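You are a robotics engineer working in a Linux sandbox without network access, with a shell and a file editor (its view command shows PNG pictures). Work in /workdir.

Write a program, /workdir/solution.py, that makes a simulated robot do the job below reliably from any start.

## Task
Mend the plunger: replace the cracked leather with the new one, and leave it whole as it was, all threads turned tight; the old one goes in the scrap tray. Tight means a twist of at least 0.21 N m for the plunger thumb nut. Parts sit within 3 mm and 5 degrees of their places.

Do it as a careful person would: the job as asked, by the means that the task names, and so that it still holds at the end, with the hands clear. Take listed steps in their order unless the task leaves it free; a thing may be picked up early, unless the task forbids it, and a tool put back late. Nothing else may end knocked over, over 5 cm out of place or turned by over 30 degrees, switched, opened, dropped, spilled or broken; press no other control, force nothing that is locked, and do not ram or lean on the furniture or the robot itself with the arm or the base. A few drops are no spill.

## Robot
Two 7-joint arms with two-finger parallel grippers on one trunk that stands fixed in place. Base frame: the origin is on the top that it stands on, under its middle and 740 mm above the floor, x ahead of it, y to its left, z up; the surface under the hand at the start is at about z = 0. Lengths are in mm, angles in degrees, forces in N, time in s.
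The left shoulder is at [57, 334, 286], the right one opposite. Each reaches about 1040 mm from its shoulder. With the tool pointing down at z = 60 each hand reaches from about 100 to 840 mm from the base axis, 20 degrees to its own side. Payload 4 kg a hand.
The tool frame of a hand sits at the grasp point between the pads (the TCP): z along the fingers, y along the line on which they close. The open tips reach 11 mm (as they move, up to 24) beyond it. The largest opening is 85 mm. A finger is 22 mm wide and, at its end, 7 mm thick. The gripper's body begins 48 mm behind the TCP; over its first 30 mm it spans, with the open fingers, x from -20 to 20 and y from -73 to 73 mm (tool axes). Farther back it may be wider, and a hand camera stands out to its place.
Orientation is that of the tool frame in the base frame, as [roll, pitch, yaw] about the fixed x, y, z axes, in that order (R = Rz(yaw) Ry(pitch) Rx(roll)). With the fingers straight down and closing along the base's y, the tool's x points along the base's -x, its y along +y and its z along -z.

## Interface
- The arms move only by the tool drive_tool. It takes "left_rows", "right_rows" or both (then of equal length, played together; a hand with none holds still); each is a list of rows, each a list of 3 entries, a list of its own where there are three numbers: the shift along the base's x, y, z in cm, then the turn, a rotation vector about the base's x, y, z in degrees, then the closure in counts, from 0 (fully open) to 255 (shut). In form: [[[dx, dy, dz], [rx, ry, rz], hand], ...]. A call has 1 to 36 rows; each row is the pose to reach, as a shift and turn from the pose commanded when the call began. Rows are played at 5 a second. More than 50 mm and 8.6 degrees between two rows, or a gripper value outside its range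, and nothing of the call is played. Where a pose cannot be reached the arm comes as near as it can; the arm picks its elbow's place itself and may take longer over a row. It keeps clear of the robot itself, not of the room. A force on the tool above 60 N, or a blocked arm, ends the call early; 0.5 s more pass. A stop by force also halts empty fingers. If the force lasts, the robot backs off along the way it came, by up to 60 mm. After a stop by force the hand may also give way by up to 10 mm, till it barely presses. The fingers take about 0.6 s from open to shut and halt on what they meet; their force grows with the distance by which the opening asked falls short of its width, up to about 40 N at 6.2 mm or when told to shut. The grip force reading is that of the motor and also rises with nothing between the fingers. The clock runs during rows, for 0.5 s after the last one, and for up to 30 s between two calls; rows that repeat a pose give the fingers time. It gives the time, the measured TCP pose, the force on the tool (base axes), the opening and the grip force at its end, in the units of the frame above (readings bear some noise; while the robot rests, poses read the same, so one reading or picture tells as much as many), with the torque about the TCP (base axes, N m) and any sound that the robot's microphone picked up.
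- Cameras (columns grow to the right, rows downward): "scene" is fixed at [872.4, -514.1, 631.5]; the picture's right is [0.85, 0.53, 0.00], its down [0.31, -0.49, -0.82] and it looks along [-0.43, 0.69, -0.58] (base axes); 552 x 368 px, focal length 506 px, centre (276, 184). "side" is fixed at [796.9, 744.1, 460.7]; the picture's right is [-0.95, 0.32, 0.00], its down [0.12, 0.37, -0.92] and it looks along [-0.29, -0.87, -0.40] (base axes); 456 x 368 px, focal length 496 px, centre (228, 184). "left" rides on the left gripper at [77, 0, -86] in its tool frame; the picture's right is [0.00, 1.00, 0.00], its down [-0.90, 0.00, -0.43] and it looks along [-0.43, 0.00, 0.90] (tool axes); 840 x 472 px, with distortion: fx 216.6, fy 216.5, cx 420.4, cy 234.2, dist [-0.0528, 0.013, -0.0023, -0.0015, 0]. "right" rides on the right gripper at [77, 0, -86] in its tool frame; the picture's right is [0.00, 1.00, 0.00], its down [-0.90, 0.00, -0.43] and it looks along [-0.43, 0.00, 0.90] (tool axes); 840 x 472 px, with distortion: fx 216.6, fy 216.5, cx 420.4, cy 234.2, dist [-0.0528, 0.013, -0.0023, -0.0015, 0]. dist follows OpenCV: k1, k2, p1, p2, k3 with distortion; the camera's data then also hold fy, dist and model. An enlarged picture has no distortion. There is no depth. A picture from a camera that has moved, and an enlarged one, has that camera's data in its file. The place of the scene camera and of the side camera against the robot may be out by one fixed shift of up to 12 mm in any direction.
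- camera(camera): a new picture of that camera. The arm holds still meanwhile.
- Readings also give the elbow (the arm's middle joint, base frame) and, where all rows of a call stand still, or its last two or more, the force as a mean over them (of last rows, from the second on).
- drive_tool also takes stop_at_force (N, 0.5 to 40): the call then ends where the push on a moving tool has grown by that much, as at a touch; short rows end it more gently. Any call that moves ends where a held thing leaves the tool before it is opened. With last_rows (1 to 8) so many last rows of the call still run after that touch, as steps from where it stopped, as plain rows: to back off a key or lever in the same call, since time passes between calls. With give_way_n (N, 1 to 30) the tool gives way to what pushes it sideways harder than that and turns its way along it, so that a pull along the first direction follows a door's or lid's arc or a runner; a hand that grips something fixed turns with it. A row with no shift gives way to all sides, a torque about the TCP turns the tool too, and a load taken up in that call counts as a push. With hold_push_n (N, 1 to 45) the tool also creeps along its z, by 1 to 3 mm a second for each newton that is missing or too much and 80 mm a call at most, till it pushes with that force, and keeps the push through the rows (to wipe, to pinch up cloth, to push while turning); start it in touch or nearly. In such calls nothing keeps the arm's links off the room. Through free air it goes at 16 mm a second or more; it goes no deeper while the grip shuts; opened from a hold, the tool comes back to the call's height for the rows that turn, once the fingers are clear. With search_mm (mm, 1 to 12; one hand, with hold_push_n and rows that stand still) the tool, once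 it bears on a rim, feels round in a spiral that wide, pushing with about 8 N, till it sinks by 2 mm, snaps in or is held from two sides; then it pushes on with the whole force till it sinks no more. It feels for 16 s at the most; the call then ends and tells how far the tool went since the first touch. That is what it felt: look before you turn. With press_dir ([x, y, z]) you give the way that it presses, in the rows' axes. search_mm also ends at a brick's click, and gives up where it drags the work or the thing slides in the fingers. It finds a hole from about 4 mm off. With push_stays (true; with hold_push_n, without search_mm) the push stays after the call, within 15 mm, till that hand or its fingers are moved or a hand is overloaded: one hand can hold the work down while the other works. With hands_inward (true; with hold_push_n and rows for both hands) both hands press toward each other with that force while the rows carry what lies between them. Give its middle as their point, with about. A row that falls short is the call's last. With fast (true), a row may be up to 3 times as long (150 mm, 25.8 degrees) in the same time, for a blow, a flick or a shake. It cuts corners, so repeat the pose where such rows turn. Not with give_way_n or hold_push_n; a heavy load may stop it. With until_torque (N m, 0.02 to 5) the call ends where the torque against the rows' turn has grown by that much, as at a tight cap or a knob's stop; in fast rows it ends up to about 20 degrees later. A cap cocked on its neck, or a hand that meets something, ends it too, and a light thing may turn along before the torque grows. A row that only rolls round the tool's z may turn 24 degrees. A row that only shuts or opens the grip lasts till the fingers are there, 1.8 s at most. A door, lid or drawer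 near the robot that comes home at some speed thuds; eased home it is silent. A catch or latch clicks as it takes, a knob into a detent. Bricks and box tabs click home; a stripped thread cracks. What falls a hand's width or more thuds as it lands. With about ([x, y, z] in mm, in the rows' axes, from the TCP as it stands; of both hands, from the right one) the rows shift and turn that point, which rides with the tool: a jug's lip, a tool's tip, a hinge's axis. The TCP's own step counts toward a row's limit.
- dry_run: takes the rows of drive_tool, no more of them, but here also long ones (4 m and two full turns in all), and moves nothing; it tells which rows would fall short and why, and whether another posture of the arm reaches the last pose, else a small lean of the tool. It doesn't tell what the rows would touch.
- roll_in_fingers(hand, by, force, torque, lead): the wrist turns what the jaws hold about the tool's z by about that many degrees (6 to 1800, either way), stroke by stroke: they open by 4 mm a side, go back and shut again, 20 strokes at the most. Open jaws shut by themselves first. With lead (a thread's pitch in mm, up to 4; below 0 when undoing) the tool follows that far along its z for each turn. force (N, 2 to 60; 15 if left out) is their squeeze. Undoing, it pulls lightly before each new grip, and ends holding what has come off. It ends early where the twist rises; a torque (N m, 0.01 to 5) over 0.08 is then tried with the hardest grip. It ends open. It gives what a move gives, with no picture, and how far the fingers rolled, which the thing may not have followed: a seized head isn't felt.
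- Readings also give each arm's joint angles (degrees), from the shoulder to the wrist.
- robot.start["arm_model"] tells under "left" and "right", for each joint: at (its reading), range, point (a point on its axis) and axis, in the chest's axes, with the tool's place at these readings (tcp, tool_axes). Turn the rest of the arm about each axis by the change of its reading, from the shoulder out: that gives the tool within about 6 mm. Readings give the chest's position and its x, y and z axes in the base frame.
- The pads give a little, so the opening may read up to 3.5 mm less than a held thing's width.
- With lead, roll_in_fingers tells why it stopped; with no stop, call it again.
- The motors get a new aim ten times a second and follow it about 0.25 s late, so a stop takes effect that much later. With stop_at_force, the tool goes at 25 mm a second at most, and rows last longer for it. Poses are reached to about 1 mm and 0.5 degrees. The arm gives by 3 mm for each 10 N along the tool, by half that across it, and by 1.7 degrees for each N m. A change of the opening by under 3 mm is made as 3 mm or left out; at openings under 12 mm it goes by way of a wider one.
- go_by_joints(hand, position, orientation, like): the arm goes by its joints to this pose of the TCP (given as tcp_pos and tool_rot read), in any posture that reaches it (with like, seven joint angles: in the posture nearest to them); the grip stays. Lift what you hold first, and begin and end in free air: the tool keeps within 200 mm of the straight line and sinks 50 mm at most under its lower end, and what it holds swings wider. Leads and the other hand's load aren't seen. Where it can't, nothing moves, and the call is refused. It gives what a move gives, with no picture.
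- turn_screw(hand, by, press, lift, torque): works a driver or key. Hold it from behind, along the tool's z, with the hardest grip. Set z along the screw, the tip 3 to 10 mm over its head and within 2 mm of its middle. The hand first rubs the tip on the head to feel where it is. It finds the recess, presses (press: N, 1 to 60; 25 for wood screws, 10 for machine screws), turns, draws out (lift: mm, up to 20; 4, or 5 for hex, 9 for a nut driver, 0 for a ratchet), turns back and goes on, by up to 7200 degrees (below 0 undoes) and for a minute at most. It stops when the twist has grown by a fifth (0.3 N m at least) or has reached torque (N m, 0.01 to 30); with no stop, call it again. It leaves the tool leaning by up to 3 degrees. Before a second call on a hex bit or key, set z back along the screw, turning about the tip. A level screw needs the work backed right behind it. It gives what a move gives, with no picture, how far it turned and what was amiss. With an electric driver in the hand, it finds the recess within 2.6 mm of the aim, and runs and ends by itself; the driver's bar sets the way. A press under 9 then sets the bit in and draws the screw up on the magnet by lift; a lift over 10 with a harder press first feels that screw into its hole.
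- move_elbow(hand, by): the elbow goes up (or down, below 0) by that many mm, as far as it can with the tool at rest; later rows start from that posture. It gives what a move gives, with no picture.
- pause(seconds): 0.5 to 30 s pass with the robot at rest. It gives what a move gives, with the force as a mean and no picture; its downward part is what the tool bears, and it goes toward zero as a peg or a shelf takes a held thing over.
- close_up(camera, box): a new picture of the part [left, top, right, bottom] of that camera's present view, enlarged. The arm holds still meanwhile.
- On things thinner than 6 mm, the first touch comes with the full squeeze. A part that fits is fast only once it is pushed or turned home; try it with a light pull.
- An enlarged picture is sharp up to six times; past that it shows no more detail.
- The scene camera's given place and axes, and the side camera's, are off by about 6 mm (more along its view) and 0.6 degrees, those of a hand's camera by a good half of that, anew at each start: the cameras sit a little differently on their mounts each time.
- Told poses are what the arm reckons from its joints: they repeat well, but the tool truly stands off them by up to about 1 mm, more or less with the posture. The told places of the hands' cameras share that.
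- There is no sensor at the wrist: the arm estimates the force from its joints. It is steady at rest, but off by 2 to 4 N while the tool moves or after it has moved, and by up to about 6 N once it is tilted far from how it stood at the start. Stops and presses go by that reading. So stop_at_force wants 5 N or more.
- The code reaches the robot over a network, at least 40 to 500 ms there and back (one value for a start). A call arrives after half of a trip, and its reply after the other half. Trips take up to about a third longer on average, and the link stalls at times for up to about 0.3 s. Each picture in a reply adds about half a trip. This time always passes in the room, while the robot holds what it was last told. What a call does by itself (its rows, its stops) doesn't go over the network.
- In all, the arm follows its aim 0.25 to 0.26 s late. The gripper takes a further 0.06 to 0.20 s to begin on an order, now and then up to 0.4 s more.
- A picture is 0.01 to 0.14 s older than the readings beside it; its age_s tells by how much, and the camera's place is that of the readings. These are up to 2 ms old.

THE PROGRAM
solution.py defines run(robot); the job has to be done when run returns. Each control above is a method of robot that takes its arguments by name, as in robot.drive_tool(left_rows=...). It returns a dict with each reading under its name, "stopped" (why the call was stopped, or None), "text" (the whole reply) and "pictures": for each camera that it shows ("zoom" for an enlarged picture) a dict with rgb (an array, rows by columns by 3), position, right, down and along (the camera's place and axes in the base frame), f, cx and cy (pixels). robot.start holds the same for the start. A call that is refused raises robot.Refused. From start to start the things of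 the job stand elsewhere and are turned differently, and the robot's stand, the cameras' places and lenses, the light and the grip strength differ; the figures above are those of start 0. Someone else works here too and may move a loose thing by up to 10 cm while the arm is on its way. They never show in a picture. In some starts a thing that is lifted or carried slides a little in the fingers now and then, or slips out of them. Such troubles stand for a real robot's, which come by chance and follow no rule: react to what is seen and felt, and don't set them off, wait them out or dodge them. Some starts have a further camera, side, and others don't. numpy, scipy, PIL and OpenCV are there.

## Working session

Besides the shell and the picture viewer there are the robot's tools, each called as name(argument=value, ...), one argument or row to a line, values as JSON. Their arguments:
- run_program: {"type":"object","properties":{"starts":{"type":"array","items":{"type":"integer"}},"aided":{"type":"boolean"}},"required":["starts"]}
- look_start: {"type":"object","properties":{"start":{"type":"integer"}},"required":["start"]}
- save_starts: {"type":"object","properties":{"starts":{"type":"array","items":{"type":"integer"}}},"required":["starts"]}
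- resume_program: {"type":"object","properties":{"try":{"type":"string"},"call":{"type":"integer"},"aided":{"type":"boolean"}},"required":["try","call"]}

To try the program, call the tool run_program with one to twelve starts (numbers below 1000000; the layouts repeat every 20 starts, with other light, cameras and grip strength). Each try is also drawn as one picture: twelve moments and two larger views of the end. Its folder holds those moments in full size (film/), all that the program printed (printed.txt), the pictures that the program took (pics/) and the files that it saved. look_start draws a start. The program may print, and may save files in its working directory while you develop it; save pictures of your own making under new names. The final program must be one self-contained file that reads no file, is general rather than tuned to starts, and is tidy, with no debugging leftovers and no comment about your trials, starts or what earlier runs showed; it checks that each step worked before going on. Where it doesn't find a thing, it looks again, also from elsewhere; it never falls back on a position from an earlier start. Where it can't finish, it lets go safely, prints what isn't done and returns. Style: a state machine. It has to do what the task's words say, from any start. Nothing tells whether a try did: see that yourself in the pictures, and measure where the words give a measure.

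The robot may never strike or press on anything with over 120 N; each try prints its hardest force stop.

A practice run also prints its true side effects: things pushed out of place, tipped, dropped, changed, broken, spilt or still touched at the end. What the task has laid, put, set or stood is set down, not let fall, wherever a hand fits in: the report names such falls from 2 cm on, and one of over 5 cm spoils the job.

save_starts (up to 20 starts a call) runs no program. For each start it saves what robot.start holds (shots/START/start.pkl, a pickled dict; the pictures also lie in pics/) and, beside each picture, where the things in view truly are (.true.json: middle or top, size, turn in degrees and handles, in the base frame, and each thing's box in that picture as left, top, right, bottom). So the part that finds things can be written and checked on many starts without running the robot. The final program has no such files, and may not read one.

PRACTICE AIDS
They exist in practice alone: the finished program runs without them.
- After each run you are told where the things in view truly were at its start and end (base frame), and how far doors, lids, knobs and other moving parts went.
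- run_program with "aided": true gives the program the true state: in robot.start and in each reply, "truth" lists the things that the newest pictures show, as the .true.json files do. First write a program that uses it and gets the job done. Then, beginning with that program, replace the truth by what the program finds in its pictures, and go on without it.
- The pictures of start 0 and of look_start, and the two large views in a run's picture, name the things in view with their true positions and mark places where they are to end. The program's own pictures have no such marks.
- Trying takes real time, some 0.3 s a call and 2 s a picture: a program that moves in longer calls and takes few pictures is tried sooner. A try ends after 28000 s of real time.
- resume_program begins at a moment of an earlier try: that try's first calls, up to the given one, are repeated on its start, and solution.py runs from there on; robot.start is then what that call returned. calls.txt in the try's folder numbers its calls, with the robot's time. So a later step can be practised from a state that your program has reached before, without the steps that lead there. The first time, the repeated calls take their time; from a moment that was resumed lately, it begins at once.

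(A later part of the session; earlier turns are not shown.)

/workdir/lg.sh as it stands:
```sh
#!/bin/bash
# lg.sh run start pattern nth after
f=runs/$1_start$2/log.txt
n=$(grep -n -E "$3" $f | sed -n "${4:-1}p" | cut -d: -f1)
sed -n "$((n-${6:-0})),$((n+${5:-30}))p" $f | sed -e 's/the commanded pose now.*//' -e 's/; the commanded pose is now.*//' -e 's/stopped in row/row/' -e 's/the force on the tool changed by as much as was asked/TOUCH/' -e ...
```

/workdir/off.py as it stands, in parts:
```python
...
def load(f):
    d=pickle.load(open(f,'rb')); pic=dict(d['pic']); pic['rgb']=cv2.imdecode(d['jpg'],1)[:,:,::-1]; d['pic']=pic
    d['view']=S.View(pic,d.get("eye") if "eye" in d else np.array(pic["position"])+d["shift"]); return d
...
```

```bash
cd /workdir; W=220 ./lg.sh 026 165 "STATE start_thread" 1 12 14
```

```text
 598.8     #256 driv r [459.5,-131.6,65.6] [180,0,30] F [-0.1,1.1,-1.6] Tz 0.19 o 45.6 g 0.0 j [56,43,46,106,138,-48,-138]  
 601.3     #257 driv r [459,-132.2,35.6] [180,0,30] F [0.9,-1.1,0.1] Tz 0.21 o 45.6 g 0.0 j [54,46,43,107,134,-44,-136]  
 603.0     #258 driv r [459.1,-132.1,35.6] [180,0,30] F [0.9,-1,0.2] Tz 0.21 o 30.8 g 33.2 j [54,46,43,107,134,-44,-136]  
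 603.0   v259 hold thumb nut standing [0.2,0.3,26.9] lean 0.0 moved [0.2,0.3,0.1] e0.54 err [1.1,1,0.3] 0
 604.8     #260 driv r [458.7,-131.6,50.3] [180,0,30] F [1.5,-0.3,-1.4] Tz -0.06 o 30.8 g 33.0 j [54,44,43,106,137,-45,-138]  
 604.8   v261 hold thumb nut lifted [0.2,0.3,26.9] lean 0.0 moved [0,0,0] e0.56 err [1,0.3,0.6] 0
 604.8 STATE fit call 261 ['new leather','spreader'] thumb nut
 607.1     #262 driv r [458.9,-131.9,138.4] [180,0,30] F [-0.5,0.2,-3.4] Tz -0.21 o 30.8 g 32.4 j [59,37,51,102,146,-57,-144]  
 610.3     #263 driv r [518.2,-42.7,137.1] [-180,0,107] F [-0.1,2,-1.1] Tz -0.16 o 30.8 g 33.1 j [48,42,30,81,157,-62,-87]  
 611.9     #265 driv r [512.4,-19.2,131] [180,-0,107] F [1.6,1,-1.6] Tz 0.11 o 30.8 g 32.7 j [51,43,30,80,156,-62,-89]  
 611.9   v266 hold thumb nut lifted [0.2,0.3,26.9] lean 0.0 moved [0,0,0] e0.54 err [-0,0.6,-0.1] 1
 611.9   aim [512.2,-19,58] ['0:0.95/0.50']
 614.9     #267 driv r [511.9,-19.5,123.2] [-180,-0,107] F [1.3,0.1,-0.1] Tz 0.22 o 30.8 g 32.6 j [51,44,30,80,156,-61,-89] row 9 (right hand): TOUCH; 
 614.9   short -0.2
 614.9 STATE start_thread call 267 ['new leather','spreader'] thumb nut
 619.6     #268 driv r [512.2,-19.8,122.7] [-180,-0,-10] F [0.9,-5.1,-1.7] Tz 0.07 o 30.8 g 32.6 j [69,82,109,81,94,-109,-175]  ['right hand out of reach,approached as far as the arm can: row 18 (row 18: joint 7 at its e
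 619.6   SETBACK start_thread the right hand fell short of its aim {'new leather': ([511,-20,67],0),'iron spreader': ([512,-19,75],0),'plunger thumb nut': ([511,-19,103],0),'cracked leather': ([487,161,22],0),'scrap tray
 619.6 STATE recover call 268 ['new leather','spreader'] thumb nut
 620.7     #269 driv r [510.6,-18.9,128.8] [180,0,-10] F [-1.5,1.8,-22.8] Tz -0.33 o 30.4 g 33.0 j [68,83,111,81,93,-112,-175]  
 621.7     #270 driv r [513,-19.4,148.7] [-180,-0,-10] F [1.5,0,-0.2] Tz -0.19 o 0.0 g 24.9 j [68,81,111,79,95,-112,-175] row 2 (right hand): the held thing left the tool
 621.7   SETBACK recover row 2 (right hand): the held thing left the tool
 621.7 STATE recover call 270 ['new leather','spreader'] thumb nut
 623.4     #271 driv r [512.8,-19.4,149] [-180,-0,-10] F [0.8,0.3,-0.8] Tz -0.22 o 40.0 g 0.1 j [68,81,111,79,95,-112,-175]  
 624.6     #272 driv r [511.9,-21.1,186.6] [-180,-1,-9] F [-0.7,0.1,-2.8] Tz -0.17 o 40.0 g 0.0 j [66,79,116,77,94,-117,-175]  ['right hand out of reach,approached as far as the arm can: row 2 (row 2: joint 6,7 at its en
 624.6   SETBACK recover the right hand fell short of its aim {'new leather': ([509,-20,67],0),'iron spreader': ([509,-19,75],0),'plunger thumb nut': ([510,-20,103],0),'cracked leather': ([487,161,22],0),'scrap tray': ([
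 624.6 STATE recover call 272 ['new leather','spreader'] None
 626.1     #273 driv r [511.9,-21.1,186.4] [-180,-1,-9] F [-0.7,0.2,-2.8] Tz -0.17 o 50.0 g 0.0 j [66,79,116,77,94,-117,-175]  
```

```bash
cd /workdir; W=170 ./lg.sh 026 165 "DROP spreader" 1 110 0 | grep -E "STATE|loose|#" | awk '{ if ($0 ~ /#/) { sub(/F \[.*j \[/,"j["); } print }' | sed -n 1,62p
```

```text
 505.8     #196 driv r [514.6,-42,148.8] [-180,0,40] j[27,39,-7,80,5,60,3]  
 507.5     #197 driv r [514.5,-42,148.7] [-180,0,40] j[27,39,-7,80,5,60,3]  
 507.5 STATE recover call 197 ['new leather'] spreader
 509.2     #198 driv r [514.5,-42,148.7] [-180,0,40] j[27,39,-7,80,5,60,3]  
 510.3     #199 driv r [511.7,-19.8,138.7] [-180,0,35] j[30,41,-6,78,4,60,-2]  
 510.3 STATE fetch call 201 ['new leather'] None
 513.1     #202 driv r [446.6,-85.5,240.7] [180,0,33] j[27,23,-7,88,3,67,-2]  
 517.0     #204 driv r [543.2,-128.7,134.6] [-180,0,80] j[12,39,-16,84,12,57,47]  
 518.1     #205 driv r [543.7,-128.4,102.3] [-180,0,80] j[13,42,-15,86,13,53,47]  
 518.1   v206 loose spreader [555.3,-135,30] tilt 111 e0.72 c0.98 err [-0.1,0.2,1.2] 111
 520.5     #207 driv r [543.2,-128.2,135.4] [-180,0,80] j[12,39,-16,84,12,57,47]  
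 524.2     #208 driv r [519.7,-113.7,137.2] [180,30,149] j[32,34,-13,104,53,47,66]  
 525.5     #209 driv r [519.3,-114,85] [180,30,149] j[34,39,-10,106,59,41,58]  
 525.5   v210 loose spreader [555,-135.3,29.2] tilt 113 e0.73 c0.84 err [-0.3,-0.2,0.2] 111
 527.9     #211 driv r [530.8,-120,63.2] [-180,31,149] j[35,42,-7,106,64,39,53]  
 529.0     #212 driv r [530.2,-121,63.2] [-180,31,149] j[36,42,-7,107,64,39,53]  
 531.5     #213 driv r [543.5,-128,36.4] [-180,31,149] j[35,46,-5,106,67,36,51]  
 533.2     #214 driv r [542.7,-128.3,36.5] [180,31,149] j[35,45,-5,106,68,35,50]  
 535.0     #216 driv r [543,-128.1,52.5] [180,31,149] j[34,44,-6,106,66,37,53]  
 535.0 STATE park call 217 ['new leather'] spreader
 537.4     #218 driv r [542.8,-128,140.2] [180,31,149] j[30,34,-12,103,55,46,67]  
 542.2     #219 driv r [559.9,-151.5,137.3] [166,-45,47] j[40,34,36,132,43,-40,-24]  
 543.5     #220 driv r [561.2,-153.8,137.2] [180,-50,30] j[35,35,33,134,41,-47,-31]  
 545.0     #221 driv r [561.8,-152.9,69.3] [180,-50,30] j[34,49,32,135,33,-59,-26]  
 547.5     #223 driv r [560.9,-152.9,43] [180,-50,30] j[33,54,30,134,30,-63,-25]  
 549.8     #224 driv r [561.8,-152.9,34] [-180,-50,30] j[33,55,30,134,29,-65,-24] row 7 (right hand): TOUCH; 
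 551.5     #225 driv r [561.8,-152.9,33.9] [-180,-50,30] j[33,55,30,134,29,-65,-24]  
 553.0     #226 driv r [561.3,-153.2,69.1] [-180,-50,30] j[33,49,30,135,33,-60,-25]  
 553.0 STATE fetch call 226 ['new leather'] None
 554.7     #227 driv r [561.3,-153.4,134.5] [-180,-50,30] j[34,35,32,134,40,-48,-30]  
 558.4     #228 driv r [571.7,-147.9,134.5] [180,0,20] j[46,47,49,81,142,-68,-151]  
 559.5     #229 driv r [571.8,-147.9,101.9] [180,0,20] j[45,50,48,83,140,-64,-150]  
 559.5   v230 loose spreader [567.4,-149.5,8.8] tilt 0 e0.88 c1.00 err [0.4,-0.5,-0.2] 0
 561.7     #231 driv r [567.5,-149.2,102] [180,0,20] j[46,49,48,84,140,-63,-149]  
 561.7   v232 loose spreader [567.2,-149.3,8.8] tilt 0 e0.89 c1.00 err [0.2,-0.3,-0.2] 0
 564.0     #233 driv r [566.8,-148.9,77] [-180,0,20] j[45,51,47,85,138,-61,-148]  
 565.1     #234 driv r [567,-148.9,77.3] [-180,0,20] j[45,51,47,85,138,-61,-148]  
 566.2     #235 driv r [567.8,-149.6,77] [180,0,20] j[45,51,47,85,138,-60,-148]  
 568.7     #236 driv r [567.1,-149.9,47.1] [180,0,20] j[45,54,46,87,136,-57,-146]  
 570.4     #237 driv r [567.7,-148.8,47.4] [180,0,20] j[45,54,46,86,136,-57,-146]  
 572.1     #239 driv r [567,-148.9,61.7] [180,0,20] j[44,52,45,86,138,-58,-148]  
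 572.1 STATE fit call 240 ['new leather'] spreader
 574.6     #241 driv r [567.3,-148.9,150] [180,0,20] j[46,46,50,81,143,-69,-152]  
 576.7     #242 driv r [486.1,-34,149.7] [-180,0,30] j[62,43,49,86,145,-66,-156]  
 578.5     #244 driv r [512.8,-19.2,142.8] [-180,0,30] j[59,47,48,79,143,-69,-157]  
 583.1     #246 driv r [513.4,-19.4,99.5] [-180,0,30] j[59,50,46,82,141,-64,-155]  
 585.1     #247 driv r [513.3,-19.4,99.6] [-180,0,30] j[59,50,46,82,141,-64,-155]  
 586.4     #248 driv r [512.5,-19.7,132.9] [-180,0,30] j[59,48,48,80,142,-68,-157]  
 587.5     #249 driv r [512.3,-19.3,137.2] [-180,-0,35] j[59,47,47,80,143,-68,-153]  
 587.5 STATE fetch call 250 ['new leather','spreader'] None
 589.9     #251 driv r [458,-132,134.6] [-180,-0,30] j[59,36,51,103,145,-56,-144]  
 591.2     #252 driv r [459.2,-132.2,90.1] [180,0,30] j[57,41,48,105,141,-51,-140]  
 591.2   v253 loose thumb nut [459.3,-131.8,9] tilt 0 e0.60 c1.00 err [0.3,0.2,-0] 0
 594.9     #254 driv r [459.2,-132,90.4] [180,0,30] j[57,41,48,105,141,-51,-140]  
 594.9   v255 loose thumb nut [459.3,-131.8,9] tilt 0 e0.61 c1.00 err [0.3,0.2,-0] 0
 598.8     #256 driv r [459.5,-131.6,65.6] [180,0,30] j[56,43,46,106,138,-48,-138]  
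 601.3     #257 driv r [459,-132.2,35.6] [180,0,30] j[54,46,43,107,134,-44,-136]  
 603.0     #258 driv r [459.1,-132.1,35.6] [180,0,30] j[54,46,43,107,134,-44,-136]  
 604.8     #260 driv r [458.7,-131.6,50.3] [180,0,30] j[54,44,43,106,137,-45,-138]  
 604.8 STATE fit call 261 ['new leather','spreader'] thumb nut
 607.1     #262 driv r [458.9,-131.9,138.4] [180,0,30] j[59,37,51,102,146,-57,-144]  
 610.3     #263 driv r [518.2,-42.7,137.1] [-180,0,107] j[48,42,30,81,157,-62,-87]  
```

```bash
cd /workdir; for s in 166 168; do echo == $s; W=190 ./lg.sh 026 $s "DROP thumb" 1 70 0 | grep -E "STATE|loose| odd |SETB|g [1-9][0-9]\." | sed -n 1,14p; done
```

```text
== 166
 534.6     #208 driv r [533,-2,138.1] [180,0,109] F [-0.6,-0.4,-1.5] Tz -0.04 o 0.0 g 23.7 j [21,47,-26,71,20,65,60]  
 534.6   SETBACK fit dropped on purpose {'new leather': ([508,-4,67],0),'iron spreader': ([507,-4,75],0),'plunger thumb nut': ([632,10,11],29),'cracked leather': ([469,185,22],0),'scrap tray
 534.6 STATE recover call 208 ['new leather','spreader'] thumb nut
 539.1 STATE fetch call 211 ['new leather','spreader'] None
 542.4   v213 odd thumb nut [(0.92,[630,15,0]),(0.12,[500,133,9]),(0.14,[464,132,9]),(0.13,[551,-58,9])] true [632,10,11] 29
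 547.2   v216 loose thumb nut [629.4,9.3,4] tilt 29 e0.57 c1.00 err [0.8,-0.6,-0.8] 29
 554.0   v220 loose thumb nut [628.8,9.7,5] tilt 32 e0.55 c1.00 err [0.5,-0.3,-0.1] 29
 562.7     #224 driv r [641.3,9.3,33.1] [-180,7,0] F [-0.1,-0.8,-1.2] Tz 0.03 o 31.2 g 32.3 j [28,72,-1,30,-2,83,-28]  
 564.4     #226 driv r [641.4,9.8,47.6] [-180,7,0] F [-0.5,0.6,-4.7] Tz -0.15 o 31.2 g 31.5 j [28,71,-1,29,-2,84,-28]  
 564.4 STATE park call 227 ['new leather','spreader'] thumb nut
 566.7     #228 driv r [635.6,7.2,146.8] [-180,7,0] F [0.3,-0.9,-2.6] Tz -0.12 o 31.2 g 31.6 j [28,67,-1,22,-2,97,-29]  
 569.3     #229 driv r [576.3,105,141.5] [180,-38,10] F [1.3,0.3,-0.5] Tz 0.11 o 31.2 g 31.4 j [65,44,24,89,21,20,-59]  
 570.7     #230 driv r [576.1,105.1,74.7] [180,-38,10] F [0.3,-0.2,-2.9] Tz 0.29 o 31.2 g 31.4 j [66,51,27,91,20,13,-62]  
 573.2     #232 driv r [576.4,104.7,48] [180,-38,10] F [1.2,2.4,-1.4] Tz 0.13 o 31.2 g 31.8 j [67,54,28,91,19,10,-63]  
== 168
 514.6     #204 driv r [454.2,-57.3,137.9] [180,-0,108] F [-1.6,1.8,-0.2] Tz 0.08 o 0.0 g 27.5 j [16,36,-28,93,19,54,56]  
 514.6   SETBACK fit dropped on purpose {'new leather': ([470,-43,67],0),'iron spreader': ([469,-43,75],0),'plunger thumb nut': ([413,-93,16],180),'cracked leather': ([493,155,22],0),'scrap 
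 514.6 STATE recover call 204 ['new leather','spreader'] thumb nut
 519.0 STATE fetch call 207 ['new leather','spreader'] None
 522.2   v209 odd thumb nut [(0.91,[413,-92,9]),(0.24,[429,-85,37]),(0.11,[485,101,9]),(0.12,[418,-69,9])] true [413,-93,16] 180
 526.3   v212 loose thumb nut [413.3,-92.3,23.1] tilt 180 e0.51 c0.78 err [0.3,0.7,0.1] 180
 532.6   v216 loose thumb nut [429.8,-64.3,23.8] tilt 93 e0.30 c0.88 err [16.7,21.7,7.4] 180
 536.9   v218 odd thumb nut [(0.72,[409,-96,9]),(0.14,[418,-73,9]),(0.05,[293,-268,0]),(0.04,[449,14,37])] true [413,-93,16] 180
 541.1   v221 loose thumb nut [413.3,-92.4,23] tilt 180 e0.52 c0.78 err [0.3,0.6,0] 180
 547.5   v225 loose thumb nut [429.1,-77.4,23.3] tilt 89 e0.27 c0.99 err [16.1,22.6,7.5] 180
 551.8   v227 odd thumb nut [(0.57,[413,-92,9]),(0.12,[418,-65,9]),(0.06,[450,30,9]),(0.07,[474,37,9])] true [413,-93,16] 180
 556.0   v230 loose thumb nut [413.3,-92,23] tilt 180 e0.51 c0.78 err [0.3,1,0] 180
 562.5   v234 loose thumb nut [429.4,-64,23.7] tilt 93 e0.30 c0.89 err [16.2,22,7.3] 180
 566.9   v236 odd thumb nut [(0.69,[417,-97,9]),(0.14,[418,-65,9]),(0.06,[474,33,9]),(0.05,[289,-267,0])] true [413,-93,16] 180
```

```bash
cd /workdir; W=200 ./lg.sh 026 166 "STATE park call 227" 1 42 0 | grep -E "STATE|loose| odd |SETB|hold|g [1-9][0-9]\." | sed -e 's/F \[.*Tz [-0-9.]*//' | sed -n 1,22p; W=200 ./lg.sh 026 162 "DROP spreader" 1 75 0 | grep -E "STATE|loose| odd |SETB|hold|stack|g [1-9][0-9]\." | sed -e 's/F \[.*Tz [-0-9.]*//' | sed -n 1,36p
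```

```text
 564.4 STATE park call 227 ['new leather','spreader'] thumb nut
 566.7     #228 driv r [635.6,7.2,146.8] [-180,7,0]  o 31.2 g 31.6 j [28,67,-1,22,-2,97,-29]  
 569.3     #229 driv r [576.3,105,141.5] [180,-38,10]  o 31.2 g 31.4 j [65,44,24,89,21,20,-59]  
 570.7     #230 driv r [576.1,105.1,74.7] [180,-38,10]  o 31.2 g 31.4 j [66,51,27,91,20,13,-62]  
 570.7   v231 hold thumb nut lifted [-12.4,-0,29.5] lean -37.6 moved [0,0,0] e0.46 err [-2.2,0.4,1.2] 16
 573.2     #232 driv r [576.4,104.7,48] [180,-38,10]  o 31.2 g 31.8 j [67,54,28,91,19,10,-63]  
 575.4     #233 driv r [576.5,104.9,40.4] [180,-38,10]  o 31.2 g 32.8 j [67,55,28,91,19,9,-64] row 7 (right hand): TOUCH; 
 578.3 STATE fetch call 235 ['new leather','spreader'] None
 583.9   v239 loose thumb nut [589.4,107.1,8.8] tilt 0 e0.63 c1.00 err [0.4,0.1,-0.2] 0
 587.6   v241 loose thumb nut [609.6,97.4,27] tilt 100 e0.65 c1.00 err [27.5,-9.5,9.8] 0
 595.5   v245 loose thumb nut [606.5,97.2,33.9] tilt 90 e0.67 c1.00 err [24.5,-9.8,17.9] 0
 598.8   v247 loose thumb nut [606.3,101.2,39.4] tilt 90 e0.67 c0.97 err [24.3,-5.7,23.4] 0
 600.7   v249 loose thumb nut [606.6,99.8,43.6] tilt 90 e0.67 c0.99 err [24.6,-7.1,27.7] 0
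 602.5   v251 loose thumb nut [606.3,89.1,47.3] tilt 90 e0.67 c0.99 err [24.3,-17.8,31.3] 0
 604.6   v253 loose thumb nut [606.5,92.6,49] tilt 90 e0.68 c0.98 err [24.5,-14.3,33.1] 0
 606.5   v255 loose thumb nut [606.5,93.2,50.3] tilt 90 e0.65 c0.99 err [24.5,-13.7,34.4] 0
 612.7     #258 driv r [609.9,93.2,63.4] [-180,-25,1]  o 0.0 g 24.2 j [50,54,11,72,12,36,-53]  
 612.7   SETBACK fetch the fingers missed the thumb nut {'new leather': ([508,-4,67],0),'iron spreader': ([507,-4,75],0),'plunger thumb nut': ([589,107,16],0),'cracked leather': ([469,185,22],0),'scra
 612.7 STATE recover call 258 ['new leather','spreader'] None
 618.8 STATE fetch call 262 ['new leather','spreader'] None
 623.2   v265 loose thumb nut [606.2,93.3,50.1] tilt 90 e0.68 c0.98 err [24.2,-13.6,34.2] 0
 537.8     #196 driv r [453.9,-36.4,157] [-180,0,40]  o 0.0 g 35.6 j [30,33,-9,90,6,57,-2]  
 537.8   SETBACK fit dropped on purpose {'new leather': ([441,-20,69],8),'iron spreader': ([528,-67,24],111),'plunger thumb nut': ([561,-6,16],0),'cracked leather': ([438,176,22],0),'scrap tray': ([43
 537.8 STATE recover call 196 ['new leather'] spreader
 540.8   stack [] [446,-23.1,58] ['0:0.55/0.66','1:0.40/1.00','2:0.36/0.33'] cam [76,-0.1,-84.1]
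 540.8 STATE fetch call 199 [] None
 543.4   v201 odd spreader [(0.55,[531,-72,9]),(0.09,[454,32,37]),(0.15,[411,2,37]),(0.09,[442,-56,37])] true [528,-67,24] 111
 548.6   v204 loose spreader [519.5,-58.3,30.1] tilt 111 e0.70 c0.86 err [0.1,0.1,1.4] 111
 556.1   v208 loose spreader [519.2,-59.3,29.4] tilt 113 e0.68 c0.80 err [-0.3,-0.9,0.4] 111
 565.7     #213 driv r [528.8,-69.5,37.7] [180,31,-45]  o 38.1 g 43.9 j [13,58,-1,71,-27,69,-45]  
 565.7   v214 hold spreader standing [-8.5,-0.5,15.5] lean -81.2 moved [-0.6,-0.5,1.7] e0.74 err [-0.8,0.7,0.6] 111
 567.7     #215 driv r [528.8,-69.3,52.4] [-180,31,-45]  o 38.1 g 43.7 j [13,57,-1,71,-27,70,-45]  
 567.7   v216 hold spreader lifted [-8.5,-0.5,15.5] lean -81.2 moved [0,0,0] e0.72 err [-0.8,0.5,0.9] 111
 567.7 STATE park call 216 [] spreader
 570.5     #217 driv r [529.1,-69,140.8] [180,31,-45]  o 38.1 g 43.5 j [13,50,0,67,-26,80,-50]  
 575.0     #218 driv r [546.5,-112.7,137.6] [180,-50,20]  o 38.1 g 43.5 j [21,32,-7,134,-14,-37,9]  
 576.6     #219 driv r [547.6,-112.5,70.5] [-180,-50,20]  o 38.1 g 44.2 j [21,45,-7,134,-11,-51,6]  
 576.6   v220 hold spreader lifted [-8.5,-0.5,15.5] lean -81.2 moved [0,0,0] e0.72 err [-1.8,-1.9,0.7] 30
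 579.8     #221 driv r [547.7,-112.8,48.5] [180,-51,20]  o 22.0 g 43.9 j [21,50,-7,134,-10,-55,6] row 7 (right hand): the held thing left the tool
 579.8   SETBACK park row 7 (right hand): the held thing left the tool
 579.8 STATE recover call 221 [] spreader
 581.8     #222 driv r [547.6,-112.7,137.3] [180,-51,20]  o 22.0 g 43.7 j [21,33,-7,134,-13,-38,8]  
 584.8     #223 driv r [407,-54.4,150.2] [-180,-0,39]  o 22.0 g 43.7 j [59,30,31,102,-19,53,18]  
 584.8   stack [] [445.3,-23.8,58] ['0:0.56/0.86','1:0.41/0.95'] cam [76,-0.1,-84.1]
 584.8 STATE park call 224 [] spreader
 589.1     #225 driv r [401.4,-171.9,138.3] [180,-50,80]  o 22.0 g 43.9 j [-37,37,-31,131,-64,35,151]  
 590.8     #226 driv r [400.7,-171.9,70.1] [180,-50,80]  o 22.0 g 43.0 j [-39,52,-34,132,-75,24,170]  
 590.8   SETBACK park the spreader cannot be made out in the fingers {'new leather': ([441,-20,69],8),'iron spreader': ([402,-171,42],1),'plunger thumb nut': ([561,-6,16],0),'cracked leather': ([438,1
 590.8 STATE recover call 227 [] spreader
 593.2     #228 driv r [401,-171.9,137.5] [180,-50,80]  o 22.0 g 43.6 j [-38,37,-32,131,-64,34,151]  
 596.9     #229 driv r [406.4,-54.7,150.5] [-180,0,38]  o 22.0 g 43.9 j [59,29,30,101,-18,53,17]  
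 596.9   stack [] [445.6,-23.5,58] ['0:0.57/0.85','1:0.45/1.00'] cam [76,-0.1,-84.1]
 596.9 STATE park call 230 [] spreader
 601.2     #231 driv r [400.3,-172.1,138.2] [180,-50,80]  o 22.0 g 44.7 j [-44,41,-41,131,-59,29,146]  
 602.9     #232 driv r [400.9,-172.9,70] [-180,-50,80]  o 22.0 g 43.4 j [-46,57,-46,131,-60,13,156]  
 602.9   SETBACK park the spreader cannot be made out in the fingers {'new leather': ([441,-20,69],8),'iron spreader': ([401,-172,41],1),'plunger thumb nut': ([561,-6,16],0),'cracked leather': ([438,1
 602.9 STATE recover call 233 [] spreader
```

```bash
cd /workdir; cat > sh.py <<'E'
import sys,pickle,cv2,numpy as np
ims=[]
for a in sys.argv[1:]:
    r,s,n=a.split('/')
    d=pickle.load(open('runs/%s_start%s/v%03d.pkl'%(r,s,int(n)),'rb'))
    im=cv2.resize(cv2.imdecode(d['jpg'],1),(520,292)); cv2.putText(im,a,(5,20),0,0.6,(255,255,255),2); ims.append(im)
while len(ims)%3: ims.append(np.zeros_like(ims[0]))
cv2.imwrite('tmp/v.png',np.vstack([np.hstack(ims[i:i+3]) for i in range(0,len(ims),3)]))
E
for s in 163 171; do W=150 ./lg.sh 026 $s "DROP thumb" 1 30 0 | grep -E "stack \[|loose" | head -3; done;  W=150 ./lg.sh 026 164 "DROP crac" 1 12 0 | grep -E "stack \[|loose" | head -3; W=170 ./lg.sh 026 167 "DROP crac" 1 25 0 | grep -E "stack \[|loose|SETBACK read|#" | head -9; for s in 163 171 164 167; do n=$(grep -n DROP runs/026_start$s/log.txt | tail -1 | cut -d: -f1); sed -n "$n,$((n+8))p" runs/026_start$s/log.txt | grep -o -E "#[0-9]+" | tr '\n' ' '; echo; done
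```

```text
 578.4   stack ['new leather','spreader'] [564.6,-42.1,58] ['2:0.54/0.71','1:0.49/0.78','3:0.41/0.74','3:0.41/0.72','3:0.40/0.72','3:0.39/0.75'] cam [
 592.2   v279 loose thumb nut [255.3,-388.5,16.9] tilt 95 e0.16 c0.05 err [-322.7,-347.4,-72.7] 75
 614.3   v291 loose thumb nut [410.3,-89.6,24.9] tilt 91 e0.11 c0.93 err [-161.8,-40.3,-64.1] 75
 607.0   stack ['new leather','spreader'] [557.6,66.1,58] ['2:0.65/0.90','3:0.53/0.77','3:0.50/0.82','3:0.51/0.74','1:0.53/0.67','3:0.50/0.72'] cam [7
 623.8   v232 loose thumb nut [268.6,470.6,30.6] tilt 97 e0.64 c1.00 err [-281.3,425.6,-59.2] 74
 632.9   v236 loose thumb nut [271,503.2,8.6] tilt 17 e0.27 c0.97 err [-278,449.4,-73.7] 74
 381.3     #108 driv l [505.2,45.1,128.5] [-180,0,-30] F [-0.2,-0.3,-0.4] Tz -0.1 o 57.2 g 0.1 j [29,39,-5,83,4,56,-5]  
 382.3     #109 driv l [505.3,45.7,137.7] [-180,0,-30] F [0.2,0.5,-0.8] Tz -0.05 o 57.2 g 0.0 j [29,38,-5,83,4,58,-5]  
 384.0     #110 driv l [505.2,45.8,137.5] [-180,0,-30] F [0.2,0.3,-0.9] Tz -0.05 o 0.0 g 34.8 j [29,38,-5,83,4,58,-5]  
 385.6     #111 driv l [505.2,45.8,137.5] [-180,0,-30] F [0.2,0.4,-0.8] Tz -0.06 o 40.0 g 0.1 j [29,38,-5,83,4,58,-5]  
 386.7     #112 driv l [507.7,39,139] [180,-0,-33] F [-0.9,0.6,-0.4] Tz 0.01 o 40.0 g 0.1 j [29,39,-6,82,4,58,-3]  
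 389.9     #114 driv l [507.7,38,138.6] [-180,-0,27] F [-0.2,0.3,-1] Tz 0.05 o 40.0 g 0.1 j [38,39,9,82,-6,58,-54]  
 392.5     #116 driv l [507.8,38.5,380.3] [-180,-0,27] F [-1,0.6,-0.1] Tz 0.08 o 40.0 g 0.0 j [37,32,10,49,-5,98,-56]  
 397.2     #117 go_b l [400.2,380.1,379.9] [-180,-0,8] F [-0.4,-0.8,-0.3] Tz -0.02 o 40.0 g 0.0 j [-47,6,-44,88,4,86,-4]  
 404.0     #119 driv l [508.8,53,138.8] [180,0,-32] F [0,-0.1,-0.4] Tz -0.04 o 40.0 g 0.1 j [6,47,-46,82,35,65,-26]  
#266 #267 #268 #269 
#219 #220 #221 #222 
#102 #103 #104 #105 #106 #108 #110 
#108 #109 #110 #111 #112 #114 #116 
```

```bash
cd /workdir; ls runs/026_start171/v22* runs/026_start164/v10* runs/026_start163/v27* | tr '\n' ' '; python3 sh.py 026/163/270 026/171/223 026/164/107 026/167/113 026/167/115 026/170/108 026/166/241 026/168/216 026/171/232
```

```text
runs/026_start163/v270.pkl runs/026_start163/v272.pkl runs/026_start163/v274.pkl runs/026_start163/v276.pkl runs/026_start163/v279.pkl runs/026_start164/v100.pkl runs/026_start164/v107.pkl runs/026_start164/v109.pkl runs/026_start171/v223.pkl runs/026_start171/v225.pkl runs/026_start171/v227.pkl runs/026_start171/v229.pkl 
```

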